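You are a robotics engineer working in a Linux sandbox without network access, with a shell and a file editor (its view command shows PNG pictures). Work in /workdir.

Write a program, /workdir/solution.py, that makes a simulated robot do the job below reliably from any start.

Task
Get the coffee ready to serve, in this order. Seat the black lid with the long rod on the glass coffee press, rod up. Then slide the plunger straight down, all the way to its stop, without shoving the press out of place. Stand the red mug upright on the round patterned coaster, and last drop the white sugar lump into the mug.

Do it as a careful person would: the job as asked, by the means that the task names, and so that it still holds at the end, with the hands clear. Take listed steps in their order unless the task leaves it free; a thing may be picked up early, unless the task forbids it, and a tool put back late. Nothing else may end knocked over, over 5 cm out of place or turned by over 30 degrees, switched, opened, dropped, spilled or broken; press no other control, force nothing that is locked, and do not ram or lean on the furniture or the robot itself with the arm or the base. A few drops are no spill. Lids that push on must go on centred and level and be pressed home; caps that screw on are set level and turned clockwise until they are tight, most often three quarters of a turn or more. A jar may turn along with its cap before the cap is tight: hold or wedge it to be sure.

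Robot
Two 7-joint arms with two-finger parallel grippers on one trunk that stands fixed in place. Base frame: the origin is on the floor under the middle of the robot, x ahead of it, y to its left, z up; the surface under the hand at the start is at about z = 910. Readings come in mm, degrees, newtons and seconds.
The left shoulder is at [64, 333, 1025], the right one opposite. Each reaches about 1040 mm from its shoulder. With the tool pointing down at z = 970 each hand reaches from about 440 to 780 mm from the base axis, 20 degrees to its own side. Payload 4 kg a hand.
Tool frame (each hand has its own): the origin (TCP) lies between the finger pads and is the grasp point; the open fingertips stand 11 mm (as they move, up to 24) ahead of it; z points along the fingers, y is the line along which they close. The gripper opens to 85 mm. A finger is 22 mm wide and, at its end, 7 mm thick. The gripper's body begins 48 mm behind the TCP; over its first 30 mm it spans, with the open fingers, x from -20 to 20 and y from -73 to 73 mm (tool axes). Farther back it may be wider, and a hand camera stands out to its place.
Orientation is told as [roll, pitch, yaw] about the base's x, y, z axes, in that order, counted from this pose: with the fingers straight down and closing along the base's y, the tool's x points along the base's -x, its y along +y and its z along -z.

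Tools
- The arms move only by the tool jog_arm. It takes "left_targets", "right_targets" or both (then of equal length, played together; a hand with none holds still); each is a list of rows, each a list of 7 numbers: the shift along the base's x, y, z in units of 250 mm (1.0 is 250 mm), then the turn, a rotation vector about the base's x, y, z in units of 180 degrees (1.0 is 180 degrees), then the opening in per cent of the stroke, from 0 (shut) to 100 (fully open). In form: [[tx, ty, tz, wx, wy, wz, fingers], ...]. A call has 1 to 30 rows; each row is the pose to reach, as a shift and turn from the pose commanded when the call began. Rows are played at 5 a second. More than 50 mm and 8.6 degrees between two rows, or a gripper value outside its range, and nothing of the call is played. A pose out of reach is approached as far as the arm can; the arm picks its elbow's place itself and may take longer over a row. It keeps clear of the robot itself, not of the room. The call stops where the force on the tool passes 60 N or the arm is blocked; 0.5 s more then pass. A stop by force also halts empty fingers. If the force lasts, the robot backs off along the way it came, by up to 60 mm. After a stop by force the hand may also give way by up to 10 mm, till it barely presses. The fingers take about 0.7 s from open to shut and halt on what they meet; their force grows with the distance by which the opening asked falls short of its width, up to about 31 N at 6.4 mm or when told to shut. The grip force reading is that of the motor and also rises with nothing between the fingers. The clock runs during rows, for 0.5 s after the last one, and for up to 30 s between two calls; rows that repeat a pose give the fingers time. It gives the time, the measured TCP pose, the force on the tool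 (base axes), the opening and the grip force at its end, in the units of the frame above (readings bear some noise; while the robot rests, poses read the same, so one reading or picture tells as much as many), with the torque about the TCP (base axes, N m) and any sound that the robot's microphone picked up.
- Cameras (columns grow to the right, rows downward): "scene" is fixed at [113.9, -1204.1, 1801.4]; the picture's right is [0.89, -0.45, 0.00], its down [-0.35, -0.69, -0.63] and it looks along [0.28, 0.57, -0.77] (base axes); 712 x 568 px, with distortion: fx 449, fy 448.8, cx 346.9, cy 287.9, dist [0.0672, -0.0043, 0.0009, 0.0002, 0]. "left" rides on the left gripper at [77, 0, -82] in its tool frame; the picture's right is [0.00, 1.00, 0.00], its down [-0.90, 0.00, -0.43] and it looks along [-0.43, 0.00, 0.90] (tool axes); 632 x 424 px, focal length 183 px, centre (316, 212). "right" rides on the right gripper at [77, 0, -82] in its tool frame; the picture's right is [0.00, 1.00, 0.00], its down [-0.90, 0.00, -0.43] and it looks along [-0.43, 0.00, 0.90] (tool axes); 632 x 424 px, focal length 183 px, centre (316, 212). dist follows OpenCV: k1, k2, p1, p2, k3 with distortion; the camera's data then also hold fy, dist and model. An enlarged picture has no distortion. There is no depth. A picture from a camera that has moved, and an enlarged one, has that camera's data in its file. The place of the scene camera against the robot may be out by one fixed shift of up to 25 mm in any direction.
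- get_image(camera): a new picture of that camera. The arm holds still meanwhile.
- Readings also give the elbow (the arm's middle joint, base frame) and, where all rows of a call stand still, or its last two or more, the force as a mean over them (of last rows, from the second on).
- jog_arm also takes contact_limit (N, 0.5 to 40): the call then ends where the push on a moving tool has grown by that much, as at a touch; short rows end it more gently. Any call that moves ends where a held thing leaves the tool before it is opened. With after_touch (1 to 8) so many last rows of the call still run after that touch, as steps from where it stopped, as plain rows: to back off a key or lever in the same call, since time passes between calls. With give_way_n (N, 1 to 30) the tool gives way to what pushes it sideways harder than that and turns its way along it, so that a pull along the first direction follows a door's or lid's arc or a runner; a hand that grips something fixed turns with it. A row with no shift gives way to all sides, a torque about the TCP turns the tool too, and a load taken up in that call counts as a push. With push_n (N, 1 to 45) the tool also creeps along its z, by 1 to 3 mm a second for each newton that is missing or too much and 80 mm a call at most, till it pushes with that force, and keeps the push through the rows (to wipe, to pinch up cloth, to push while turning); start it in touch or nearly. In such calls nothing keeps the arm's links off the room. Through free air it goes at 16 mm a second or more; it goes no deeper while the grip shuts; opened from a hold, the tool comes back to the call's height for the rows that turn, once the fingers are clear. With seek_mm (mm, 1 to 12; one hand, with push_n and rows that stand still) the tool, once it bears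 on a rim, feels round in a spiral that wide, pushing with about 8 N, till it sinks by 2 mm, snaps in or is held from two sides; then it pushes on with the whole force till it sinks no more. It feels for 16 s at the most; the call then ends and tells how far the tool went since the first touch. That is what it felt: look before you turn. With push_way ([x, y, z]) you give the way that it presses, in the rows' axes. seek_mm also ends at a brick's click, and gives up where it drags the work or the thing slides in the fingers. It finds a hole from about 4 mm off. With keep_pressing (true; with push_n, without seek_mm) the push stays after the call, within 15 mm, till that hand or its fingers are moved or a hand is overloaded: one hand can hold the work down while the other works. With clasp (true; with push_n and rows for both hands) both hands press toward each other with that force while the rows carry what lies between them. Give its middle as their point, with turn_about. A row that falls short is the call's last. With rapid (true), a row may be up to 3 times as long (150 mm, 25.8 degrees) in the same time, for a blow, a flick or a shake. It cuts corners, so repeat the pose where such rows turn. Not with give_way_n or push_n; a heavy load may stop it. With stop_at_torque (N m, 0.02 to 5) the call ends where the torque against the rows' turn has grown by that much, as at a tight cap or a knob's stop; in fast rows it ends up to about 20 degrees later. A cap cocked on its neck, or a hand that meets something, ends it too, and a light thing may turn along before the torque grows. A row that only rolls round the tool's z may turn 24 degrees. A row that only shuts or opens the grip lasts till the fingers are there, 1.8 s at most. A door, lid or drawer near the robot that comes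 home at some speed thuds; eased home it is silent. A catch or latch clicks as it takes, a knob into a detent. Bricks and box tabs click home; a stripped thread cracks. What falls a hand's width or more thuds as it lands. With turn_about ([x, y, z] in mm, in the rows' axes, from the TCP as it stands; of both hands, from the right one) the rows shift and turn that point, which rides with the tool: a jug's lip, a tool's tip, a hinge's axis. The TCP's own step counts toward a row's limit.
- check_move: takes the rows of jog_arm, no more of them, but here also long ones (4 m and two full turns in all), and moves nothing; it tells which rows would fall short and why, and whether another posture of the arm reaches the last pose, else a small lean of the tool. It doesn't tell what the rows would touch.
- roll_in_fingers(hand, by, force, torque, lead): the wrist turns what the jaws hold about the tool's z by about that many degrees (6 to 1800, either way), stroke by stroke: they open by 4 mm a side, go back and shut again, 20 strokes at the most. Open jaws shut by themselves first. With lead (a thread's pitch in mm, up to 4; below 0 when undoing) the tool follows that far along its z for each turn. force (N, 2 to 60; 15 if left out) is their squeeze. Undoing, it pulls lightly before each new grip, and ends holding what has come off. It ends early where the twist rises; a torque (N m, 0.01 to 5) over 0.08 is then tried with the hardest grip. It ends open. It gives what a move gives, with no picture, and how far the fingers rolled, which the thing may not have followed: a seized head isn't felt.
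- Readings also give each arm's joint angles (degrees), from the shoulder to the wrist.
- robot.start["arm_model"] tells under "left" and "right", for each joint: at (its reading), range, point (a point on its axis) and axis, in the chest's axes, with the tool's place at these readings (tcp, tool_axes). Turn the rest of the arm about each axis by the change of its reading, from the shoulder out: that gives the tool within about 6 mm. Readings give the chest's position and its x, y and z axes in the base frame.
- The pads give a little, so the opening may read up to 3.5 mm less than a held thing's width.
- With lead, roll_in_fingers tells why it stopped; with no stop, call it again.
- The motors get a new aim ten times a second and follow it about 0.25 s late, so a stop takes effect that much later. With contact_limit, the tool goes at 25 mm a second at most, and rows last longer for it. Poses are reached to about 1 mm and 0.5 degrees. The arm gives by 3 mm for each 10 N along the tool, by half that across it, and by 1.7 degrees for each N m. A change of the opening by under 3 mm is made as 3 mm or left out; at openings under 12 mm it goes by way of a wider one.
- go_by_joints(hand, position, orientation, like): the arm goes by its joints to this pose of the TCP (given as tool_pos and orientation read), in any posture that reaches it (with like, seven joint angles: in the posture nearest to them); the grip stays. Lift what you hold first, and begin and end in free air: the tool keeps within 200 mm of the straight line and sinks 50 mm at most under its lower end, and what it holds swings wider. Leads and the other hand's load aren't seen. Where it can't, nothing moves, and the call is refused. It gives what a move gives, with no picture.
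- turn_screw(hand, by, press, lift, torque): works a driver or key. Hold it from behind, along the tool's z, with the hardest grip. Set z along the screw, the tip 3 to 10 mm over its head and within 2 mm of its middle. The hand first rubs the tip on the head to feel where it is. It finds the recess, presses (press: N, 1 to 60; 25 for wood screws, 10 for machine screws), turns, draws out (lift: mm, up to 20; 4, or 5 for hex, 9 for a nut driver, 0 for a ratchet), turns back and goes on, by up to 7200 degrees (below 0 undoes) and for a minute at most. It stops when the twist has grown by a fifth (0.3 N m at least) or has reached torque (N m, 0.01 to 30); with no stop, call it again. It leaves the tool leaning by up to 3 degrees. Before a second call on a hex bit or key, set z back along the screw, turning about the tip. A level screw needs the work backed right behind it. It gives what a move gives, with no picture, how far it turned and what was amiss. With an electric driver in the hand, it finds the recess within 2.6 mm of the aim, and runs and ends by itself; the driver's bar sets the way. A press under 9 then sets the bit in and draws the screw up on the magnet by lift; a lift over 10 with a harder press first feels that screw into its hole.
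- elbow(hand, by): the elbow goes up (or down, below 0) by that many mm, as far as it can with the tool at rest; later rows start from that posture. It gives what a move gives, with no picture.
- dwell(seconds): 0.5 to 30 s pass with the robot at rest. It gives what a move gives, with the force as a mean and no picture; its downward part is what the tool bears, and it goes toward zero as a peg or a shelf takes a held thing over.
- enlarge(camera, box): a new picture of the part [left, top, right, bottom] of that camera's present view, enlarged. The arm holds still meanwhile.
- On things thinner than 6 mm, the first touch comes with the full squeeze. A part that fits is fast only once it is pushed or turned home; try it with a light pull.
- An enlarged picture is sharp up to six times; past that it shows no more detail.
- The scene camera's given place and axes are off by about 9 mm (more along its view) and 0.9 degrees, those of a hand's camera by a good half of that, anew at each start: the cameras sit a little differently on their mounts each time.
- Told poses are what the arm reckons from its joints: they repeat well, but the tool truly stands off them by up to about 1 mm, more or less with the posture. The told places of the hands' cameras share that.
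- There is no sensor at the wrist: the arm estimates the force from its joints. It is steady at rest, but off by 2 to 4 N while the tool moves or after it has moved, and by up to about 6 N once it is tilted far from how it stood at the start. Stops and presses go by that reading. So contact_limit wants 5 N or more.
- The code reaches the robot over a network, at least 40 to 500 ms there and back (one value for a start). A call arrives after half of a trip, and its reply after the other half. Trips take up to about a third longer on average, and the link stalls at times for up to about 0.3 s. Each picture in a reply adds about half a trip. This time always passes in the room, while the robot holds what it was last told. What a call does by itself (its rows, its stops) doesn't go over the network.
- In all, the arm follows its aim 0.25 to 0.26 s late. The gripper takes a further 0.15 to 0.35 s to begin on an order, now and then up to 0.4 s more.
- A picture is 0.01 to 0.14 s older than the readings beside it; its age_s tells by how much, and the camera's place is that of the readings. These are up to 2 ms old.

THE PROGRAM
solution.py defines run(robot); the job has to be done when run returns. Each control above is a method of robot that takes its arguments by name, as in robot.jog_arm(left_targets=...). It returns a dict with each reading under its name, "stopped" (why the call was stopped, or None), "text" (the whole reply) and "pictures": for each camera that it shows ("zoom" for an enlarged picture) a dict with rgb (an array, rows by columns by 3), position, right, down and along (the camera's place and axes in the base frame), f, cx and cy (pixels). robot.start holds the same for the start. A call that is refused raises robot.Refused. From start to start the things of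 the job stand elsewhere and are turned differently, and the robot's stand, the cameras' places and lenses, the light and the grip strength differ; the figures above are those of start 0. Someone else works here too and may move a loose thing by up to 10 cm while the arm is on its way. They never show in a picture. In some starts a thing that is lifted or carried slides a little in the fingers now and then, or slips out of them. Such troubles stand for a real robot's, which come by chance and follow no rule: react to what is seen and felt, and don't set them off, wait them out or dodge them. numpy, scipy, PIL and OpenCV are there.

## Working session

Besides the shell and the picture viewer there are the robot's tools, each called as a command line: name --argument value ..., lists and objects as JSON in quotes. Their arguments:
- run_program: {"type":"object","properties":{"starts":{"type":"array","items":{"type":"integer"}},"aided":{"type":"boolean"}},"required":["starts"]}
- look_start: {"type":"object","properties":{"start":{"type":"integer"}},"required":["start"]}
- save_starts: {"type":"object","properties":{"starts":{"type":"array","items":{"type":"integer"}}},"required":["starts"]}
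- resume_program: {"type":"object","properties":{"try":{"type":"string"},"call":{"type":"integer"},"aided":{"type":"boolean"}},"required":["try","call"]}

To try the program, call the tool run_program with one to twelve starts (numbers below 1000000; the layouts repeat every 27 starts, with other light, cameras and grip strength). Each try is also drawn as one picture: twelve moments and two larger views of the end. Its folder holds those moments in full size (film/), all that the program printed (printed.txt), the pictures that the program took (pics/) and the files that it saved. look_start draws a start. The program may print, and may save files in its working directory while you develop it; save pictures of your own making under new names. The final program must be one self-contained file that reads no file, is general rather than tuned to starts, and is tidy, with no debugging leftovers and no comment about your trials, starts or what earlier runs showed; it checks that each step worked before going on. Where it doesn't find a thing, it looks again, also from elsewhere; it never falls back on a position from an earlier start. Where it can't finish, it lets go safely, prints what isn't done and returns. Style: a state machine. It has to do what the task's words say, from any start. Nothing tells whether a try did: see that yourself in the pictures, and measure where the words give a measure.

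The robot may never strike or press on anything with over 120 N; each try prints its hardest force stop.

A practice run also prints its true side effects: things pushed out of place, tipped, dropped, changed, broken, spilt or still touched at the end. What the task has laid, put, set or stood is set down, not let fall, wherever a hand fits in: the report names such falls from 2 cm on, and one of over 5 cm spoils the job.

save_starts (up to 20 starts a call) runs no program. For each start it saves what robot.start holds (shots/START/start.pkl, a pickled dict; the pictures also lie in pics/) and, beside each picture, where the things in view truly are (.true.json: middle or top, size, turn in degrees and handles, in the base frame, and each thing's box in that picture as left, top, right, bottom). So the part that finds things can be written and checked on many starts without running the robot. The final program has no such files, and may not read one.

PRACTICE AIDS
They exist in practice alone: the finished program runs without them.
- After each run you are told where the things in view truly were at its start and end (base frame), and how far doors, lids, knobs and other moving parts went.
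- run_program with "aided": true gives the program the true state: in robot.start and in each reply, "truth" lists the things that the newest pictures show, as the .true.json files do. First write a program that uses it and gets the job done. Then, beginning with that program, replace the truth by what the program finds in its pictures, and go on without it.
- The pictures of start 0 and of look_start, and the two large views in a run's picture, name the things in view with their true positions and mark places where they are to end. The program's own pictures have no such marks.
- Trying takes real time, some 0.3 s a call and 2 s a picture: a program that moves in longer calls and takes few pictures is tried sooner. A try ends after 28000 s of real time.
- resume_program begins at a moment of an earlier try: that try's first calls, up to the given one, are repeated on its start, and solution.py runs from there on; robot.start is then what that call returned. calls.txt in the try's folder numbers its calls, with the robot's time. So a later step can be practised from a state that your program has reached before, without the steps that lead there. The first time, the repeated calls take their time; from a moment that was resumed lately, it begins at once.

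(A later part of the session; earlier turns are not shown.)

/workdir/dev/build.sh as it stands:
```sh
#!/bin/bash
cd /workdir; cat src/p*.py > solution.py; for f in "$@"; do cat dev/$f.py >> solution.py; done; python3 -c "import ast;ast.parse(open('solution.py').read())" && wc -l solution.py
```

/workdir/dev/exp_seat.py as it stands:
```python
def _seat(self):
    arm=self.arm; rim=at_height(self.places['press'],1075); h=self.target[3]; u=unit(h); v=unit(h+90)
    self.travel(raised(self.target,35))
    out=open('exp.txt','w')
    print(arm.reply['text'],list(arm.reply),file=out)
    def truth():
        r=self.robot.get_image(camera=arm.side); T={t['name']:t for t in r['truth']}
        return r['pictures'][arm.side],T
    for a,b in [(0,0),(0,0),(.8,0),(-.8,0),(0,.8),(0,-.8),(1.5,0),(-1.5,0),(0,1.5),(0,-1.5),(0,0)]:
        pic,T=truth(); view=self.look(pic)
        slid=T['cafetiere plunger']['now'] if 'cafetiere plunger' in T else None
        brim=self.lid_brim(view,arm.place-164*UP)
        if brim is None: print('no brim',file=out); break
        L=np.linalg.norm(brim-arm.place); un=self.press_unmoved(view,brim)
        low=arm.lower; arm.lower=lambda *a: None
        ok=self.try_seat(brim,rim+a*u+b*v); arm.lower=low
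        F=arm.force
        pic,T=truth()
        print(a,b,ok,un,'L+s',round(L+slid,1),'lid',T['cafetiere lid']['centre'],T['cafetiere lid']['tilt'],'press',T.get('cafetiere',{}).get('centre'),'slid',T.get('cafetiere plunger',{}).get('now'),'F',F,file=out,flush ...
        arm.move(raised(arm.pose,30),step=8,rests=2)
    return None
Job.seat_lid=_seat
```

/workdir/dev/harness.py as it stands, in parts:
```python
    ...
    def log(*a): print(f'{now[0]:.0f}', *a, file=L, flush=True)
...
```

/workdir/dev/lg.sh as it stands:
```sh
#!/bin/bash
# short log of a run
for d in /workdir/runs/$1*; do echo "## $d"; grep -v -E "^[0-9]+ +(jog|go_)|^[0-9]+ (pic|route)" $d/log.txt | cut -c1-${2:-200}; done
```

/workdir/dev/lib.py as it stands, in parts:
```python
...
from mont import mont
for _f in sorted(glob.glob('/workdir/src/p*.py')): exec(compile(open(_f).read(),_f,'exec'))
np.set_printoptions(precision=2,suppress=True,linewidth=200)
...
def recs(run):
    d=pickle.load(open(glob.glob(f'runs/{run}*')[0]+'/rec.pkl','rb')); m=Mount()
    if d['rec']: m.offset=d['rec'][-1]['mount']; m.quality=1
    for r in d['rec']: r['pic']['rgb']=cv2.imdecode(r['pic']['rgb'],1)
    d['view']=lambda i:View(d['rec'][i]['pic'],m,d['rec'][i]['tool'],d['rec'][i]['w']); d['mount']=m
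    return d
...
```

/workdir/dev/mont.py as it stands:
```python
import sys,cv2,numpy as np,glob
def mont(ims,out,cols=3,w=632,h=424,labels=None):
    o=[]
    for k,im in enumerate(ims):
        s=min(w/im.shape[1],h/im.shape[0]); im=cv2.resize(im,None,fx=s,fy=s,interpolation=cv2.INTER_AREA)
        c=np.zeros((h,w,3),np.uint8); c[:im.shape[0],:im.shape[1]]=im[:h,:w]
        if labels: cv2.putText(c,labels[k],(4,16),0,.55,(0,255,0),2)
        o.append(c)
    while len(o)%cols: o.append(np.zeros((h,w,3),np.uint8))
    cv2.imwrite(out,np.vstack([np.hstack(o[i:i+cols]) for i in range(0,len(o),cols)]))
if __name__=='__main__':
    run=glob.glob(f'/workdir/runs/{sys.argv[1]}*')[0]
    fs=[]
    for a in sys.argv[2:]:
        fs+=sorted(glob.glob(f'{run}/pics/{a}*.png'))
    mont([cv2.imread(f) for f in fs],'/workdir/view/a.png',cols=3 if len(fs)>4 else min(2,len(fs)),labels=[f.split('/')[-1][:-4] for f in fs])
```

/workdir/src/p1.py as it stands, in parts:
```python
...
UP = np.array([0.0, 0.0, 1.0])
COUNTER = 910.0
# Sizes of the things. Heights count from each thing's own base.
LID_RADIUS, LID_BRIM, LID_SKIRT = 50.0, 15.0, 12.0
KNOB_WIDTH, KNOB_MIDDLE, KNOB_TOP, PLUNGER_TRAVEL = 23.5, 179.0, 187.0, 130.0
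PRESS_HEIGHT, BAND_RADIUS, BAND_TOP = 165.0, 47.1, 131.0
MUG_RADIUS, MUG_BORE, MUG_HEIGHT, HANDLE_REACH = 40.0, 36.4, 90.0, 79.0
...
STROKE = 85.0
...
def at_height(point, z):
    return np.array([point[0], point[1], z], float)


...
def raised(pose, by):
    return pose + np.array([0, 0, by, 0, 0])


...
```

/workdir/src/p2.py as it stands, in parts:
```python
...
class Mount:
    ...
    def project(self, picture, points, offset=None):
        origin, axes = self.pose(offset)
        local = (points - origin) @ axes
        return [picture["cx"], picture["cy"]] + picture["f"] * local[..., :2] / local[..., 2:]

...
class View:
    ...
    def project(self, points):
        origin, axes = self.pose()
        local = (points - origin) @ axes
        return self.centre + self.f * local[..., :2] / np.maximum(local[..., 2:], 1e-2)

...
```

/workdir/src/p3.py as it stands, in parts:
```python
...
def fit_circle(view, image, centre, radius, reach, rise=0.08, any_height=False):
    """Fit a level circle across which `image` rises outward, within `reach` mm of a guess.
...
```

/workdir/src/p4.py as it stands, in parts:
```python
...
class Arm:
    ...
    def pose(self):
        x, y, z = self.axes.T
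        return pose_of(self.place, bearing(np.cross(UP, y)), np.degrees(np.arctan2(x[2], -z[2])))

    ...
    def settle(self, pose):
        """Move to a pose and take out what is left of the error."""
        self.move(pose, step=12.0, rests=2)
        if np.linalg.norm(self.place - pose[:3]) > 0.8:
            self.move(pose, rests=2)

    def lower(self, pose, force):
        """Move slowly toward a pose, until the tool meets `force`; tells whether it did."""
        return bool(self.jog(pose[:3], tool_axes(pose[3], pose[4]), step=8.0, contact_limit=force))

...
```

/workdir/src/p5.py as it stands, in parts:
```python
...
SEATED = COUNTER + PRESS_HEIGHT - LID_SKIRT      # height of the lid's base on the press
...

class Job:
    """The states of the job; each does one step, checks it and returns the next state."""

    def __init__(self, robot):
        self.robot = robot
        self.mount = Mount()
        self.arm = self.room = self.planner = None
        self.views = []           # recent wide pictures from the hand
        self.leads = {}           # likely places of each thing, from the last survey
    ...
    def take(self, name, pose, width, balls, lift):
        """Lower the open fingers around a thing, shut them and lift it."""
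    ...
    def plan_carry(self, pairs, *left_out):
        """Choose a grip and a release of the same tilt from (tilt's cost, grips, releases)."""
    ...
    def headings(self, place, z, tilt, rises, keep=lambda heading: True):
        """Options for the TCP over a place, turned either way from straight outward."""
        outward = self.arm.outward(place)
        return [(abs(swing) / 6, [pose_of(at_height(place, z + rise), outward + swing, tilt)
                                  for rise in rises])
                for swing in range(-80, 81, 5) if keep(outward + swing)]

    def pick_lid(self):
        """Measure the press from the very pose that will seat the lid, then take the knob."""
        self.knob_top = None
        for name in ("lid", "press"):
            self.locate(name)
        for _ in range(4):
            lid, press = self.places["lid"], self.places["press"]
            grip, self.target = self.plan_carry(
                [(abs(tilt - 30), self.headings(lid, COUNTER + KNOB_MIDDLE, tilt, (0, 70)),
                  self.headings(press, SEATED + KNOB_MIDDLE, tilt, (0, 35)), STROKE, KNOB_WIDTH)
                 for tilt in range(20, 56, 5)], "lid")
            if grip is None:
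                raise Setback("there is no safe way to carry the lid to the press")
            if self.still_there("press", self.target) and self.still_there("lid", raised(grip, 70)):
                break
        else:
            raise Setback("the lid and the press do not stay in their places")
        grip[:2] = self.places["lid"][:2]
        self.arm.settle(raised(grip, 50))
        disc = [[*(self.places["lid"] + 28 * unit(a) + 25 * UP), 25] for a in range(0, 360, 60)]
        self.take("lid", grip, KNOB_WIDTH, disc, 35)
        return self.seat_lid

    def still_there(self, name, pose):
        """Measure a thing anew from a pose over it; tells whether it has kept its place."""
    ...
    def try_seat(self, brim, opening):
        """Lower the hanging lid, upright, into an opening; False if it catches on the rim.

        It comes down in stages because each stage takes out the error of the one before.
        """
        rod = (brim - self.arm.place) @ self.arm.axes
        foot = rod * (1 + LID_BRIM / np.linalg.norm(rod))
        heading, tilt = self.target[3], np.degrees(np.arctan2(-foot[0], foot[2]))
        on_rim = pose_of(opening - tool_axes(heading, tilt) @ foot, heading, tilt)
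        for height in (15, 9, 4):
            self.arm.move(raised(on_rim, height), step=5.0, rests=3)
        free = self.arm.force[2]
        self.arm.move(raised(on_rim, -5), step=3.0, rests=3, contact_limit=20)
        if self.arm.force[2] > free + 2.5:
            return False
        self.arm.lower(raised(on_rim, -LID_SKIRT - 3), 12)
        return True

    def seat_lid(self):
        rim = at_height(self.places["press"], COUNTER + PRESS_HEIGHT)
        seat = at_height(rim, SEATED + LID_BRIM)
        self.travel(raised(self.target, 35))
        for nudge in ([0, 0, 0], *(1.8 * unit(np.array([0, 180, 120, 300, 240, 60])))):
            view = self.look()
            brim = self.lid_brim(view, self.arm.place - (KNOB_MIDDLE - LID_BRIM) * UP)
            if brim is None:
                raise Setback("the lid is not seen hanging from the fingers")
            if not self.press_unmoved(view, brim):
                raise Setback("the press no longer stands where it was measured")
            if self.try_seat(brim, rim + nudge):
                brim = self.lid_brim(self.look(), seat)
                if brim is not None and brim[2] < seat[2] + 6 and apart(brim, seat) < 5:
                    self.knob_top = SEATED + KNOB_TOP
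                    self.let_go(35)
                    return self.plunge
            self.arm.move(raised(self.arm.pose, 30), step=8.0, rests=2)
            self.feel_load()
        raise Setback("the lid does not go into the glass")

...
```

run_program --starts '[0,3,2,24]' --aided true

```text
start 0: the program ran to its end; ended at 222 s after 150 calls; force stops 0; side effects: cafetiere plunger is still touched; picture: runs/012_start0/film.png
truly, at the start (base frame, mm): cafetiere lid middle [360.0, -643.0, 930.0], turned -15.0 degrees; cafetiere middle [527.0, -271.0, 992.0], turned 60.0 degrees; cafetiere plunger middle [360.0, -643.0, 1002.0], slid to 0.5 (shut 0.0, open 130.0); mug middle [466.0, -874.0, 955.0], turned 55.0 degrees; coaster middle [325.0, -995.0, 913.0], turned -62.0 degrees; sugar lump middle [306.0, -744.0, 916.0], turned 172.0 degrees; pepper mill head middle [638.0, -242.0, 1144.0], turned to 0.0 degrees (shut 0.0, open 360.0); spice jar middle [600.0, -193.0, 952.0], turned -90.0 degrees; pepper mill middle [638.0, -242.0, 1012.0], turned -90.0 degrees; radio volume knob middle [736.0, -201.0, 1206.0], turned to 0.0 degrees (shut 0.0, open 140.0); radio tuning knob middle [736.0, -263.0, 1206.0], turned to 0.0 degrees (shut 0.0, open 180.0); vinegar bottle middle [600.0, -502.0, 1042.0], turned -90.0 degrees; oil bottle middle [600.0, -427.0, 1005.0], turned -90.0 degrees
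truly, at the end (base frame, mm): cafetiere lid middle [516.0, -294.0, 1116.0], turned 53.0 degrees; cafetiere middle [527.0, -271.0, 992.0], turned 60.0 degrees; cafetiere plunger middle [515.0, -294.0, 1173.0], slid to 16.2 (shut 0.0, open 130.0); mug middle [466.0, -874.0, 955.0], turned 55.0 degrees; coaster middle [325.0, -995.0, 913.0], turned -62.0 degrees; sugar lump middle [306.0, -744.0, 916.0], turned 172.0 degrees; pepper mill head middle [638.0, -242.0, 1144.0], turned to 0.0 degrees (shut 0.0, open 360.0); radio tuning knob middle [736.0, -263.0, 1206.0], turned to 0.0 degrees (shut 0.0, open 180.0); radio volume knob middle [736.0, -201.0, 1206.0], turned to 0.0 degrees (shut 0.0, open 140.0); radio middle [780.0, -232.0, 1235.0], turned -90.0 degrees; pepper mill middle [638.0, -242.0, 1012.0], turned -90.0 degrees; recipe tin lid middle [785.0, -257.0, 1098.0], turned -90.0 degrees; spice jar middle [630.0, -362.0, 975.0], turned -90.0 degrees; oil bottle middle [600.0, -427.0, 1005.0], turned -90.0 degrees; vinegar bottle middle [600.0, -502.0, 1042.0], turned -90.0 degrees; spice jar middle [600.0, -193.0, 952.0], turned -90.0 degrees
truly, parts that move: cafetiere plunger slides from 0 (shut) to 130 (open) mm: 0.5 at the start, 0.4 to 16.3 on the way, 16.2 at the end; pepper mill head turns from 0 (shut) to 360 (open) degrees: 0 at the start, 0 to 0 on the way, 0 at the end; radio volume knob turns from 0 (shut) to 140 (open) degrees: 0 at the start, 0 to 0 on the way, 0 at the end; radio tuning knob turns from 0 (shut) to 180 (open) degrees: 0 at the start, 0 to 0 on the way, 0 at the end; pan drawer slides from 0 (shut) to 400 (open) mm: 0 at the start, 0 to 0 on the way, 0 at the end; narrow drawer slides from 0 (shut) to 400 (open) mm: 0 at the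 start, 0 to 0 on the way, 0 at the end; radio socket switch turns from 0 (shut) to 50 (open) degrees: 50 at the start, 50 to 50 on the way, 50 at the end
Done

start 3: the program ran to its end; ended at 231 s after 144 calls; force stops 0; side effects: cafetiere plunger is still touched; picture: runs/012_start3/film.png
truly, at the start (base frame, mm): cafetiere lid middle [617.0, 368.0, 930.0], turned 168.0 degrees; cafetiere middle [371.0, 477.0, 992.0], turned 150.0 degrees; cafetiere plunger middle [617.0, 368.0, 1002.0], slid to 0.5 (shut 0.0, open 130.0); mug middle [763.0, 273.0, 955.0], turned -94.0 degrees; coaster middle [957.0, 343.0, 913.0], turned 130.0 degrees; sugar lump middle [685.0, 451.0, 916.0], turned 179.0 degrees; pepper mill head middle [342.0, 588.0, 1144.0], turned to 0.0 degrees (shut 0.0, open 360.0); pepper mill middle [342.0, 588.0, 1012.0], turned 0.0 degrees; radio tuning knob middle [363.0, 686.0, 1206.0], turned to 0.0 degrees (shut 0.0, open 180.0); radio volume knob middle [301.0, 686.0, 1206.0], turned to 0.0 degrees (shut 0.0, open 140.0); spice jar middle [293.0, 550.0, 952.0], turned 0.0 degrees; spice jar middle [462.0, 580.0, 975.0], turned 0.0 degrees; oil bottle middle [527.0, 550.0, 1005.0], turned 0.0 degrees; radio middle [332.0, 730.0, 1235.0], turned 0.0 degrees; vinegar bottle middle [602.0, 550.0, 1042.0], turned 0.0 degrees; recipe tin lid middle [357.0, 735.0, 1098.0], turned 0.0 degrees
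truly, at the end (base frame, mm): cafetiere lid middle [392.0, 467.0, 1121.0], turned -103.0 degrees; cafetiere middle [371.0, 477.0, 992.0], turned 150.0 degrees; cafetiere plunger middle [392.0, 466.0, 1160.0], slid to 33.9 (shut 0.0, open 130.0); mug middle [763.0, 273.0, 955.0], turned -94.0 degrees; coaster middle [957.0, 343.0, 913.0], turned 130.0 degrees; sugar lump middle [685.0, 451.0, 916.0], turned 179.0 degrees; pepper mill head middle [342.0, 588.0, 1144.0], turned to 0.0 degrees (shut 0.0, open 360.0); radio tuning knob middle [363.0, 686.0, 1206.0], turned to 0.0 degrees (shut 0.0, open 180.0); radio volume knob middle [301.0, 686.0, 1206.0], turned to 0.0 degrees (shut 0.0, open 140.0); radio middle [332.0, 730.0, 1235.0], turned 0.0 degrees; pepper mill middle [342.0, 588.0, 1012.0], turned 0.0 degrees; spice jar middle [462.0, 580.0, 975.0], turned 0.0 degrees; recipe tin lid middle [357.0, 735.0, 1098.0], turned 0.0 degrees; oil bottle middle [527.0, 550.0, 1005.0], turned 0.0 degrees; vinegar bottle middle [602.0, 550.0, 1042.0], turned 0.0 degrees; spice jar middle [293.0, 550.0, 952.0], turned 0.0 degrees
truly, parts that move: cafetiere plunger slides from 0 (shut) to 130 (open) mm: 0.5 at the start, 0.4 to 33.9 on the way, 33.9 at the end; pepper mill head turns from 0 (shut) to 360 (open) degrees: 0 at the start, 0 to 0 on the way, 0 at the end; radio tuning knob turns from 0 (shut) to 180 (open) degrees: 0 at the start, 0 to 0 on the way, 0 at the end; radio volume knob turns from 0 (shut) to 140 (open) degrees: 0 at the start, 0 to 0 on the way, 0 at the end; pan drawer slides from 0 (shut) to 400 (open) mm: 0 at the start, 0 to 0 on the way, 0 at the end; narrow drawer slides from 0 (shut) to 400 (open) mm: 0 at the start, 0 to 0 on the way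, 0 at the end; radio socket switch turns from 0 (shut) to 50 (open) degrees: 50 at the start, 50 to 50 on the way, 50 at the end
Done

start 2: the program ran to its end; ended at 349 s after 192 calls; force stops 0; side effects: cafetiere lid on the floor; cafetiere lid was dropped, not set down; picture: runs/012_start2/film.png
truly, at the start (base frame, mm): cafetiere lid middle [373.0, -305.0, 930.0], turned 170.0 degrees; cafetiere middle [527.0, -271.0, 992.0], turned 60.0 degrees; cafetiere plunger middle [373.0, -305.0, 1002.0], slid to 0.5 (shut 0.0, open 130.0); mug middle [558.0, -694.0, 955.0], turned 168.0 degrees; coaster middle [519.0, -911.0, 913.0], turned 59.0 degrees; sugar lump middle [404.0, -719.0, 916.0], turned 62.0 degrees; pepper mill head middle [638.0, -242.0, 1144.0], turned to 0.0 degrees (shut 0.0, open 360.0); radio volume knob middle [736.0, -201.0, 1206.0], turned to 0.0 degrees (shut 0.0, open 140.0); spice jar middle [600.0, -193.0, 952.0], turned -90.0 degrees; vinegar bottle middle [600.0, -502.0, 1042.0], turned -90.0 degrees; pepper mill middle [638.0, -242.0, 1012.0], turned -90.0 degrees; oil bottle middle [600.0, -427.0, 1005.0], turned -90.0 degrees; radio tuning knob middle [736.0, -263.0, 1206.0], turned to 0.0 degrees (shut 0.0, open 180.0); radio middle [780.0, -232.0, 1235.0], turned -90.0 degrees; spice jar middle [630.0, -362.0, 975.0], turned -90.0 degrees; recipe tin lid middle [785.0, -257.0, 1098.0], turned -90.0 degrees
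truly, at the end (base frame, mm): cafetiere lid middle [-7.0, -381.0, 49.0], turned -100.0 degrees; cafetiere middle [527.0, -271.0, 992.0], turned 60.0 degrees; cafetiere plunger middle [55.0, -390.0, 33.0], slid to 7.6 (shut 0.0, open 130.0); mug middle [558.0, -694.0, 955.0], turned 168.0 degrees; coaster middle [519.0, -911.0, 913.0], turned 59.0 degrees; sugar lump middle [404.0, -719.0, 916.0], turned 62.0 degrees; cooking spoon middle [676.0, -767.0, 1053.0], turned 92.0 degrees; cooking spoon middle [701.0, -765.0, 1049.0], turned 87.0 degrees; cooking spoon middle [715.0, -819.0, 1051.0], turned -90.0 degrees; utensil crock middle [700.0, -792.0, 995.0], turned -90.0 degrees; vinegar bottle middle [600.0, -502.0, 1042.0], turned -90.0 degrees
truly, parts that move: cafetiere plunger slides from 0 (shut) to 130 (open) mm: 0.5 at the start, 0.5 to 7.6 on the way, 7.6 at the end; pepper mill head turns from 0 (shut) to 360 (open) degrees: 0 at the start, 0 to 0 on the way, 0 at the end; radio volume knob turns from 0 (shut) to 140 (open) degrees: 0 at the start, 0 to 0 on the way, 0 at the end; radio tuning knob turns from 0 (shut) to 180 (open) degrees: 0 at the start, 0 to 0 on the way, 0 at the end; pan drawer slides from 0 (shut) to 400 (open) mm: 0 at the start, 0 to 0 on the way, 0 at the end
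seat_lid: a move was stopped: stopped in row 6 (right hand): the held thing left the tool; the commanded pose is now the measured one
pick_lid: the lid is not to be seen
pick_lid: the lid is not to be seen
pick_lid: the lid is not to be seen
Not done

start 24: the program ran to its end; ended at 250 s after 152 calls; force stops 0; side effects: cafetiere plunger is still touched; picture: runs/012_start24/film.png
truly, at the start (base frame, mm): cafetiere lid middle [758.0, 283.0, 930.0], turned 163.0 degrees; cafetiere middle [321.0, 477.0, 992.0], turned 150.0 degrees; cafetiere plunger middle [758.0, 283.0, 1002.0], slid to 0.5 (shut 0.0, open 130.0); mug middle [522.0, 350.0, 955.0], turned -126.0 degrees; coaster middle [1027.0, 357.0, 913.0], turned 129.0 degrees; sugar lump middle [830.0, 422.0, 916.0], turned 66.0 degrees; pepper mill head middle [292.0, 588.0, 1144.0], turned to 0.0 degrees (shut 0.0, open 360.0); radio tuning knob middle [313.0, 686.0, 1206.0], turned to 0.0 degrees (shut 0.0, open 180.0); pepper mill middle [292.0, 588.0, 1012.0], turned 0.0 degrees; radio volume knob middle [251.0, 686.0, 1206.0], turned to 0.0 degrees (shut 0.0, open 140.0); spice jar middle [243.0, 550.0, 952.0], turned 0.0 degrees; oil bottle middle [477.0, 550.0, 1005.0], turned 0.0 degrees; spice jar middle [412.0, 580.0, 975.0], turned 0.0 degrees; vinegar bottle middle [552.0, 550.0, 1042.0], turned 0.0 degrees; radio middle [282.0, 730.0, 1235.0], turned 0.0 degrees; recipe tin lid middle [307.0, 735.0, 1098.0], turned 0.0 degrees
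truly, at the end (base frame, mm): cafetiere lid middle [341.0, 467.0, 1122.0], turned -122.0 degrees; cafetiere middle [321.0, 477.0, 992.0], turned 150.0 degrees; cafetiere plunger middle [341.0, 467.0, 1141.0], slid to 53.6 (shut 0.0, open 130.0); mug middle [522.0, 350.0, 955.0], turned -126.0 degrees; coaster middle [1027.0, 357.0, 913.0], turned 129.0 degrees; sugar lump middle [830.0, 422.0, 916.0], turned 66.0 degrees; pepper mill head middle [292.0, 588.0, 1144.0], turned to 0.0 degrees (shut 0.0, open 360.0); radio tuning knob middle [313.0, 686.0, 1206.0], turned to 0.0 degrees (shut 0.0, open 180.0); radio volume knob middle [251.0, 686.0, 1206.0], turned to 0.0 degrees (shut 0.0, open 140.0); pepper mill middle [292.0, 588.0, 1012.0], turned 0.0 degrees; radio middle [282.0, 730.0, 1235.0], turned 0.0 degrees; spice jar middle [412.0, 580.0, 975.0], turned 0.0 degrees; oil bottle middle [477.0, 550.0, 1005.0], turned 0.0 degrees; recipe tin lid middle [307.0, 735.0, 1098.0], turned 0.0 degrees; spice jar middle [243.0, 550.0, 952.0], turned 0.0 degrees; vinegar bottle middle [552.0, 550.0, 1042.0], turned 0.0 degrees
truly, parts that move: cafetiere plunger slides from 0 (shut) to 130 (open) mm: 0.5 at the start, 0.3 to 53.6 on the way, 53.6 at the end; pepper mill head turns from 0 (shut) to 360 (open) degrees: 0 at the start, 0 to 0 on the way, 0 at the end; radio tuning knob turns from 0 (shut) to 180 (open) degrees: 0 at the start, 0 to 0 on the way, 0 at the end; radio volume knob turns from 0 (shut) to 140 (open) degrees: 0 at the start, 0 to 0 on the way, 0 at the end; pan drawer slides from 0 (shut) to 400 (open) mm: 0 at the start, 0 to 0 on the way, 0 at the end; narrow drawer slides from 0 (shut) to 400 (open) mm: 0 at the start, 0 to 0 on the way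, 0 at the end; radio socket switch turns from 0 (shut) to 50 (open) degrees: 50 at the start, 50 to 50 on the way, 50 at the end
Done
```

```bash
cd /workdir && head -22 runs/012_start0/exp.txt | cut -c1-600; for d in runs/012*; do echo $d; grep -E "^-?[0-9].* (True|False) " $d/exp.txt | sed 's/\.0\b//g'; done; dev/lg.sh 012 | grep -v -E "brim|leads|=="
```

```text
time_s: 104.5
left_tool_pos: [300.3, 199.6, 1219.3]
left_orientation: [-0.1, 0.0, 0.1]
left_wrist_force: [0.4, -0.4, 0.4]
left_mean force: [0.43, -0.41, 0.4]
left_moment: [-0.19, 0.35, -0.02]
left_grip_width: 85.1
left_finger_force: 0.0
left_joint angles: [35.6, -4.3, 6.6, 78.7, 0.4, 105.5, 151.1]
left_elbow: [38.0, 352.0, 1444.0]
right_tool_pos: [512.8, -292.2, 1276.2]
right_orientation: [-0.1, 40.1, -154.7]
right_wrist_force: [-2.6, -1.1, -0.9]
right_mean force: [-2.56, -1.02, -0.97]
right_moment: [0.22, -0.11, 0.12]
right_grip_width: 23.0
right_finger_force: 30.5
right_joint angles: [-3.0, -4.3, 6.5, 81.7, -22.7, 69.6, 36.5]
right_elbow: [29.0, -334.2, 1444.1]
right joints allow a turn about the tool's z of: [210.0, -140.0]
chest position: [-0.1, 0.1, 1024.7]
chest axes: [[1.0, 0.0, 0.0], [0.0, 1.0, 0.0], [0.0, 0.0, 1.0]] ['stopped', 'text', 'time_s', 'left_tool_pos', 'left_orientation', 'left_wrist_force', 'left_mean force', 'left_moment', 'left_grip_width', 'left_finger_force', 'left_joint angles', 'left_elbow', 'right_tool_pos', 'right_orientation', 'right_wrist_force', 'right_mean force', 'right_moment', 'right_grip_width', 'right_finger_force', 'right_joint angles', 'right_elbow', "right joints allow a turn about the tool's z of", 'chest position', 'chest axes', 'truth', 'pictures']
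runs/012_start0
0 0 True True L+s 162.8 lid [515, -293, 1086] 0 press [527, -271, 992] slid 0.4 F [-1.3 -0.2 -0.4]
0 0 True True L+s 162.7 lid [515, -293, 1087] 1 press [527, -271, 992] slid 0.4 F [-1.5 -0.6 -0.5]
0.8 0 False True L+s 162.7 lid [518, -291, 1094] 2 press [528, -271, 993] slid 3.8 F [-4.1  1.4  5.6]
-0.8 0 True True L+s 162.9 lid [514, -293, 1086] 1 press [527, -271, 992] slid 3.9 F [-1.7 -0.1  0.4]
0 0.8 True True L+s 162.7 lid [515, -292, 1086] 1 press [527, -271, 992] slid 3.8 F [-1.5  0.7 -0.1]
0 -0.8 True True L+s 162.7 lid [515, -293, 1086] 1 press [527, -271, 992] slid 3.8 F [-1.8  0.4 -0.9]
1.5 0 False True L+s 162.7 lid [517, -292, 1095] 1 press [527, -271, 993] slid 7.6 F [-3.5 -0.4  6.4]
-1.5 0 False True L+s 162.8 lid [514, -293, 1096] 1 press [527, -271, 993] slid 11 F [0.  0.9 6.8]
0 1.5 False True L+s 162.6 lid [514, -290, 1095] 1 press [527, -271, 993] slid 16.2 F [-1.2  1.4  6. ]
0 -1.5 True True L+s 162.7 lid [516, -293, 1086] 1 press [527, -271, 992] slid 16.2 F [-2.6 -0.9 -0.2]
0 0 True True L+s 165.5 lid [515, -292, 1086] 1 press [527, -271, 992] slid 16.2 F [-1.8  0.9 -0.2]
runs/012_start2
runs/012_start24
0 0 True True L+s 159.9 lid [343, 466, 1087] 0 press [321, 477, 992] slid 0.4 F [-0.1 -1.1 -0.8]
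0 0 False False L+s 159.5 lid [343, 466, 1095] 1 press [321, 477, 992] slid 7.3 F [-0.5 -0.5  3.8]
0.8 0 False True L+s 159.6 lid [342, 467, 1095] 0 press [321, 477, 992] slid 14.2 F [ 0.1 -1.1  2.2]
-0.8 0 True True L+s 160 lid [342, 466, 1086] 0 press [321, 477, 992] slid 14.2 F [-1.5 -0.8 -0.9]
0 0.8 False True L+s 159.8 lid [341, 467, 1095] 1 press [321, 477, 992] slid 21 F [ 0.3 -1.   3.4]
0 -0.8 True True L+s 159.6 lid [342, 466, 1091] 0 press [321, 477, 992] slid 25.9 F [-0.1 -1.1 -1.7]
1.5 0 False True L+s 159.3 lid [343, 467, 1095] 0 press [321, 477, 992] slid 33.1 F [-1.1 -1.3  2.8]
-1.5 0 True True L+s 159.7 lid [342, 465, 1086] 0 press [321, 477, 992] slid 33.1 F [ 0.3 -0.1 -0.8]
0 1.5 True True L+s 159.7 lid [340, 467, 1095] 1 press [321, 477, 992] slid 41.2 F [ 0.4 -0.5  3.1]
0 -1.5 False True L+s 159.7 lid [344, 465, 1095] 1 press [321, 477, 992] slid 47.7 F [0.5 0.2 2.8]
0 0 False True L+s 159.7 lid [343, 466, 1094] 1 press [321, 477, 992] slid 53.6 F [-0.7 -0.8  3.9]
runs/012_start3
0 0 True True L+s 163 lid [392, 465, 1088] 1 press [371, 477, 992] slid 0.5 F [ 1.1  0.1 -2.1]
0 0 False True L+s 162.8 lid [392, 466, 1094] 1 press [371, 477, 992] slid 5.5 F [1.3 0.  3.6]
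0.8 0 False True L+s 162.9 lid [392, 467, 1094] 1 press [371, 477, 992] slid 10.4 F [ 1.2 -0.7  4.1]
-0.8 0 True True L+s 162.8 lid [392, 465, 1087] 1 press [371, 477, 992] slid 10.4 F [ 1.  -0.2 -1.6]
0 0.8 False True L+s 162.8 lid [391, 466, 1094] 1 press [371, 477, 993] slid 15 F [ 0.  -1.1  3.5]
0 -0.8 False True L+s 162.6 lid [393, 466, 1094] 1 press [371, 477, 993] slid 19.5 F [ 0.7 -0.7  5.3]
1.5 0 False True L+s 162.7 lid [392, 468, 1094] 2 press [371, 477, 992] slid 23.9 F [ 0.1 -1.5  3.1]
-1.5 0 True True L+s 162.7 lid [393, 464, 1087] 1 press [371, 477, 992] slid 23.9 F [ 1.2  0.  -0.6]
0 1.5 True True L+s 162.6 lid [391, 465, 1084] 1 press [371, 477, 992] slid 23.9 F [0.8 1.  0.5]
0 -1.5 False True L+s 166.8 lid [394, 466, 1095] 1 press [371, 477, 992] slid 29.2 F [0.6 1.4 4.5]
0 0 False True L+s 166.7 lid [393, 466, 1094] 1 press [371, 477, 992] slid 33.9 F [-0.5 -1.5  1.1]
## /workdir/runs/012_start0
52 measure lid True [ 360.6 -643.6  910. ] err [ 0.6 -0.6]
62 measure press True [ 513.  -292.2  910. ] err [-1.7 -0. ]
68 measure press True [ 515.6 -292.2  910. ] err [0.8 0. ]
76 measure lid True [ 360.3 -643.6  910. ] err [ 0.3 -0.6]
222 cpu 10.101504354
## /workdir/runs/012_start2
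52 measure lid True [ 373.7 -305.5  910. ] err [ 0.7 -0.5]
61 measure press True [ 512.8 -292.3  910. ] err [-1.9 -0.1]
69 measure press True [ 515.4 -292.1  910. ] err [0.7 0.1]
76 measure lid True [ 373.2 -305.3  910. ] err [ 0.2 -0.3]
98 SETBACK a move was stopped: stopped in row 6 (right hand): the held thing left the tool; the commanded pose is now the measured one
100 TRUTH moved lid [ -17. -382.   49.] -> [  -7. -381.   49.]
100 TRUTH moved rod [  47. -390.   36.] -> [  55. -390.   33.]
115 measure lid False [ 373.2 -305.3  910. ] err None
191 SETBACK the lid is not to be seen
267 SETBACK the lid is not to be seen
345 SETBACK the lid is not to be seen
349 cpu 30.210078913
## /workdir/runs/012_start24
55 measure lid True [758.5 283.5 910. ] err [0.5 0.5]
66 measure press True [341.7 462.9 910. ] err [-0.5 -1.8]
74 measure press True [342.3 466.2 910. ] err [0.  1.5]
86 measure lid True [758.7 283.8 910. ] err [0.7 0.8]
250 cpu 10.141346843
## /workdir/runs/012_start3
51 measure lid True [617.7 368.  910. ] err [0.7 0. ]
61 measure press True [392.5 463.9 910. ] err [ 0.3 -0.8]
67 measure press True [392.7 466.3 910. ] err [0.5 1.5]
77 measure lid True [617.5 368.3 910. ] err [0.5 0.3]
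231 cpu 9.854621906grep: runs/012_start2/exp.txt: No such file or directory
```

```bash
cd /workdir && awk '$1>=74 && $1<=102' runs/012_start2/log.txt | cut -c1-220; grep -n -B3 -A3 "left the" runs/012_start2/calls.txt | cut -c1-300; ls runs/012_start2/film
```

```text
75     go_ [ 373.7 -305.7 1159.1] F [-0. -0.  1.] w 85.2 q [  5 -25   1 114   0  56   2]  
76     jog [ 373.7 -305.8 1159. ] F [1. 1. 0.] w 85.2 q [  5 -25   1 114  -1  56   2]  
76 pic 12 [ 373.7 -305.8 1159.     5.2   35.2] f183 q0.96
76 pic 13 [ 373.7 -305.8 1159.     5.2   35.2] f909 q0.96
76 brim [ 373.2 -305.3  928.3] err [ 0.2 -0.3  1.3] lid-press [-141.8  -12.8  -62. ]
76 measure lid True [ 373.2 -305.3  910. ] err [ 0.2 -0.3]
80     jog [ 373.1 -304.7 1139.4] F [ 1. -1.  1.] w 85.2 q [  4 -25   0 118   0  52   1]  
81     jog [ 373.4 -305.6 1128.7] F [ 0. -0. -0.] w 85.2 q [  4 -25   1 119  -1  51   2]  
84     jog [ 373.4 -304.8 1088.8] F [-0.  0. -1.] w 85.2 q [  4 -24   1 126  -1  42   2] 8 
86     jog [ 372.9 -305.4 1089.1] F [ 1. -1.  0.] w 85.2 q [  5 -24   1 126  -1  42   2]  
88     jog [ 372.9 -305.2 1088.9] F [-1. -1. -1.] w 23.6 q [  4 -24   0 126  -1  42   1]  
91     jog [ 372.6 -305.6 1123.7] F [-1.  0. -1.] w 23.1 q [  4 -25   0 120  -1  50   1]  
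91 == seat_lid
91 route [ 372.6 -305.6 1123.7    4.8   34.7] [ 387.  -303.9 1277.    17.    34.9] [ 401.  -302.6 1277.    19.1   34.9] [ 512.8 -292.3 1277.    25.2   35. ]
95     jog [ 387.6 -303.3 1277.1] F [ 1.  0. -2.] w 23.1 q [ 12 -20  11  89  -6  77  16]  
96     jog [ 400.8 -302.8 1277.4] F [ 0. -0. -2.] w 23.1 q [ 13 -18  13  88  -7  76  19]  
98     jog [ 467.4 -296.9 1276.6] F [-0. -1. -2.] w 0.0 q [ 15  -9  18  82 -13  75  27]  stopped in row 6 (right hand): the held thing left the tool; the commanded pose is now the measured one heard: thud, thud
98 SETBACK a move was stopped: stopped in row 6 (right hand): the held thing left the tool; the commanded pose is now the measured one
98 == recover
100     jog [ 467.3 -296.8 1276.6] F [-0. -1. -2.] w 24.8 q [ 15  -9  18  82 -13  75  27]   heard: thud
100 TRUTH moved lid [ -17. -382.   49.] -> [  -7. -381.   49.]
100 TRUTH moved rod [  47. -390.   36.] -> [  55. -390.   33.]
00_0s.png
01_20s.png
02_48s.png
03_67s.png
04_91s.png
05_110s.png
06_139s.png
07_164s.png
08_207s.png
09_245s.png
10_306s.png
11_349s.png
```

View /workdir/runs/012_start2/film.png

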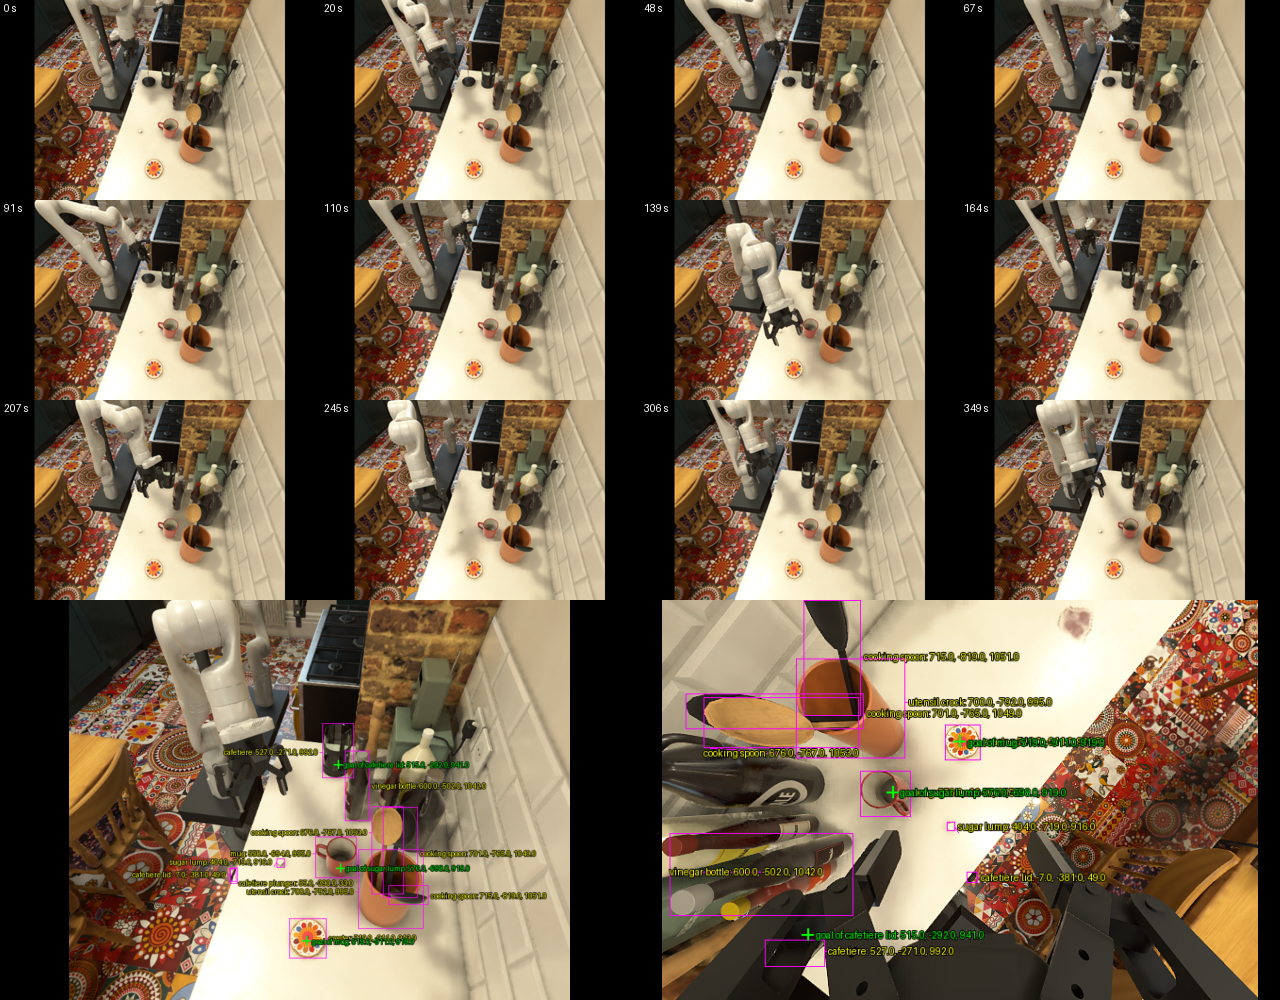

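```bash
cd /workdir
cat > dev/t1.py <<'E'
exec(open('dev/lib.py').read())
S=[]
for r in ('008_start0','012_start0','012_start2','012_start3','012_start24','010_start3'):
    d=recs(r); 
    for i,c in enumerate(d['rec']):
        if c['pic']['f']>300 and not c['load'] and 'press' in c['T']:
            v=d['view'](i); p=at_height(c['T']['press'],1041)
            if np.abs(v.project(p)-[316,212]).max()<100: S.append((r,i,v,p))
for z,R in ((1041,47.1),(1039,47.4),(1037,47.7),(1035,48)):
    print(z,R)
    for r,i,v,p in S:
        f=fit_circle(v,np.log(v.light+.15),at_height(p,z),R,5,0.25); g=fit_circle(v,np.log(v.light+.15),at_height(p,z),R,5,0.25,True)
        print('  ',r,i,'cam',(v.pose()[0]-p).round(),(f.centre-p)[:2],round(f.support,2),(g.centre-at_height(p,z)))
E
python3 dev/t1.py
```

```text
1041 47.1
   008_start0 8 cam [-99.  -6. 226.] [-1.88  0.13] 0.89 [-1.93  0.14  0.14]
   012_start0 9 cam [-98.  -9. 225.] [-1.73 -0.02] 0.87 [-1.9  -0.01  0.37]
   012_start0 11 cam [  3.   7. 320.] [0.82 0.05] 0.94 [1.19 0.36 3.01]
   012_start2 9 cam [-104.  -10.  217.] [-1.93 -0.06] 0.86 [-1.97 -0.06  0.08]
   012_start2 11 cam [  9.   8. 310.] [0.68 0.11] 0.99 [0.98 0.33 2.45]
   012_start3 9 cam [ -1. -63. 227.] [ 0.26 -0.83] 0.78 [ 0.29 -0.56 -0.64]
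   012_start3 11 cam [ 10.  23. 318.] [0.47 1.51] 0.97 [0.48 1.61 0.99]
   012_start24 9 cam [ -4. -98. 215.] [-0.54 -1.82] 0.82 [-0.42 -1.33 -1.06]
   012_start24 11 cam [ 10.  22. 307.] [0.03 1.49] 0.92 [0.06 1.7  1.47]
   010_start3 8 cam [  2. -62. 226.] [ 0.11 -0.56] 0.82 [ 0.11 -0.28 -0.66]
   010_start3 10 cam [  6.  -5. 227.] [0.58 1.35] 0.96 [ 0.58  1.36 -0.78]
1039 47.4
   008_start0 8 cam [-99.  -6. 226.] [-1.    0.12] 0.9 [-1.32  0.18  0.7 ]
   012_start0 9 cam [-98.  -9. 225.] [-0.85 -0.03] 0.88 [-1.29  0.05  0.94]
   012_start0 11 cam [  3.   7. 320.] [0.82 0.01] 0.94 [1.18 0.32 2.99]
   012_start2 9 cam [-104.  -10.  217.] [-0.99 -0.04] 0.87 [-1.32  0.01  0.7 ]
   012_start2 11 cam [  9.   8. 310.] [0.61 0.06] 0.99 [0.92 0.28 2.49]
   012_start3 9 cam [ -1. -63. 227.] [ 0.29 -0.2 ] 0.78 [ 0.3  -0.16 -0.09]
   012_start3 11 cam [ 10.  23. 318.] [0.41 1.37] 0.97 [0.42 1.47 0.97]
   012_start24 9 cam [ -4. -98. 215.] [-0.43 -0.91] 0.82 [-0.39 -0.7  -0.45]
   012_start24 11 cam [ 10.  22. 307.] [-0.02  1.35] 0.92 [-0.    1.58  1.53]
   010_start3 8 cam [  2. -62. 226.] [0.1  0.07] 0.82 [ 0.1   0.11 -0.11]
   010_start3 10 cam [  6.  -5. 227.] [0.55 1.4 ] 0.96 [ 0.55  1.41 -0.23]
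1037 47.7
   008_start0 8 cam [-99.  -6. 226.] [-0.1   0.01] 0.9 [-0.7   0.21  1.26]
   012_start0 9 cam [-98.  -9. 225.] [ 0.08 -0.09] 0.89 [-0.69  0.1   1.51]
   012_start0 11 cam [  3.   7. 320.] [ 0.81 -0.03] 0.94 [1.17 0.27 2.97]
   012_start2 9 cam [-104.  -10.  217.] [-0.03 -0.15] 0.88 [-0.67  0.07  1.32]
   012_start2 11 cam [  9.   8. 310.] [ 0.55 -0.  ] 0.99 [0.87 0.23 2.53]
   012_start3 9 cam [ -1. -63. 227.] [0.32 0.44] 0.79 [0.31 0.24 0.47]
   012_start3 11 cam [ 10.  23. 318.] [0.35 1.24] 0.97 [0.36 1.34 0.96]
   012_start24 9 cam [ -4. -98. 215.] [-0.35 -0.  ] 0.82 [-0.37 -0.09  0.18]
   012_start24 11 cam [ 10.  22. 307.] [-0.09  1.21] 0.92 [-0.06  1.45  1.58]
   010_start3 8 cam [  2. -62. 226.] [0.09 0.7 ] 0.81 [0.09 0.5  0.45]
   010_start3 10 cam [  6.  -5. 227.] [0.52 1.45] 0.96 [0.51 1.45 0.32]
1035 48
   008_start0 8 cam [-99.  -6. 226.] [ 0.79 -0.08] 0.88 [-0.09  0.25  1.82]
   012_start0 9 cam [-98.  -9. 225.] [ 1.01 -0.17] 0.88 [-0.08  0.15  2.07]
   012_start0 11 cam [  3.   7. 320.] [ 0.8  -0.07] 0.94 [1.16 0.23 2.95]
   012_start2 9 cam [-104.  -10.  217.] [ 0.95 -0.24] 0.86 [-0.02  0.13  1.94]
   012_start2 11 cam [  9.   8. 310.] [ 0.48 -0.05] 0.99 [0.81 0.18 2.57]
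   012_start3 9 cam [ -1. -63. 227.] [0.36 1.09] 0.83 [0.32 0.63 1.03]
   012_start3 11 cam [ 10.  23. 318.] [0.29 1.1 ] 0.97 [0.3  1.2  0.94]
   012_start24 9 cam [ -4. -98. 215.] [-0.21  0.9 ] 0.85 [-0.34  0.53  0.8 ]
   012_start24 11 cam [ 10.  22. 307.] [-0.15  1.05] 0.92 [-0.13  1.32  1.64]
   010_start3 8 cam [  2. -62. 226.] [0.1  1.37] 0.82 [0.08 0.9  1.01]
   010_start3 10 cam [  6.  -5. 227.] [0.49 1.51] 0.96 [0.48 1.49 0.87]
```

```bash
cd /workdir && grep -h "brim" runs/012*/log.txt | grep " 92[0-9]\.\| 93[0-9]\." | cut -c1-60; cat > dev/ed.py <<'E'
def sub(f,a,b,n=1):
    f='/workdir/src/'+f+'.py'; s=open(f).read(); assert s.count(a)==n,(f,a,s.count(a)); open(f,'w').write(s.replace(a,b))
def between(f,a,b,new):
    f='/workdir/src/'+f+'.py'; s=open(f).read(); i=s.index(a); j=s.index(b,i) if b else len(s); open(f,'w').write(s[:i]+new+s[j:])
E
python3 - <<'E'
exec(open('dev/ed.py').read())
sub('p1','50.0, 15.0, 12.0','50.0, 17.5, 12.0')
sub('p1','165.0, 47.1, 131.0','165.0, 47.9, 125.5')
sub('p1','KNOB_WIDTH, KNOB_MIDDLE, KNOB_TOP, PLUNGER_TRAVEL = 23.5, 179.0, 187.0, 130.0','ROD_WIDTH, KNOB_MIDDLE, KNOB_TOP, PLUNGER_TRAVEL = 5.0, 179.0, 187.0, 130.0')
sub('p5','''            grip, self.target = self.plan_carry(
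                [(abs(tilt - 30), self.headings(lid, COUNTER + KNOB_MIDDLE, tilt, (0, 70)),
                  self.headings(press, SEATED + KNOB_MIDDLE, tilt, (0, 35)), STROKE, KNOB_WIDTH)
                 for tilt in range(20, 56, 5)], "lid")''','''            grip, self.target = self.plan_carry(
                [(abs(tilt - 35), self.headings(lid, COUNTER + rod_grip(tilt), tilt, (0, 100)),
                  self.headings(press, SEATED + rod_grip(tilt), tilt, (0, 80)), STROKE, ROD_WIDTH)
                 for tilt in range(30, 61, 5)], "lid")''')
sub('p5','self.still_there("lid", raised(grip, 70))','self.still_there("lid", raised(grip, 100))')
sub('p5','''        self.arm.settle(raised(grip, 50))
        disc''','''        self.arm.settle(raised(grip, 85))
        disc''')
sub('p5','self.take("lid", grip, KNOB_WIDTH, disc, 35)','self.take("lid", grip, ROD_WIDTH, disc, 30)')
sub('p5','self.arm.place - (KNOB_MIDDLE - LID_BRIM) * UP','self.arm.place - (rod_grip(self.target[4]) - LID_BRIM) * UP')
sub('p5','for height in (15, 9, 4):','for height in (16, 10, 5):')
sub('p5','raised(on_rim, -5)','raised(on_rim, -6)')
sub('p5','class Job:','''def rod_grip(tilt):
    """Height of the grip above the lid's base: on the rod, with the knob just over the fingers."""
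    return KNOB_MIDDLE - 32 / np.sin(np.radians(tilt))


class Job:''')
s=open('dev/exp_seat.py').read()
s=s.replace("arm.place-164*UP","arm.place-(rod_grip(self.target[4])-17.5-(slid or 0))*UP").replace("round(L+slid,1)","round(L+slid-rod_grip(self.target[4])+17.5,1)").replace("    print(arm.reply['text'],list(arm.reply),file=out)\n","")
s=s.replace("(0,-1.5),(0,0)]","(0,-1.5),(0,0)]").replace("    return None\n","    self.arm.lower(raised(self.arm.pose,-40),10)\n    return None\n")
open('dev/exp_seat.py','w').write(s)
E
dev/build.sh exp_seat harness
```

```text
52 brim [ 360.6 -643.6  928.5] err [ 0.6 -0.6  1.5] lid-pres
76 brim [ 360.3 -643.6  928.1] err [ 0.3 -0.6  1.1] lid-pres
52 brim [ 373.7 -305.5  928.4] err [ 0.7 -0.5  1.4] lid-pres
76 brim [ 373.2 -305.3  928.3] err [ 0.2 -0.3  1.3] lid-pres
55 brim [758.5 283.5 928. ] err [0.5 0.5 1. ] lid-press [ 41
86 brim [758.7 283.8 928. ] err [0.7 0.8 1. ] lid-press [ 41
51 brim [617.7 368.  927.5] err [0.7 0.  0.5] lid-press [224
77 brim [617.5 368.3 927.4] err [0.5 0.3 0.4] lid-press [224
1315 solution.py
```

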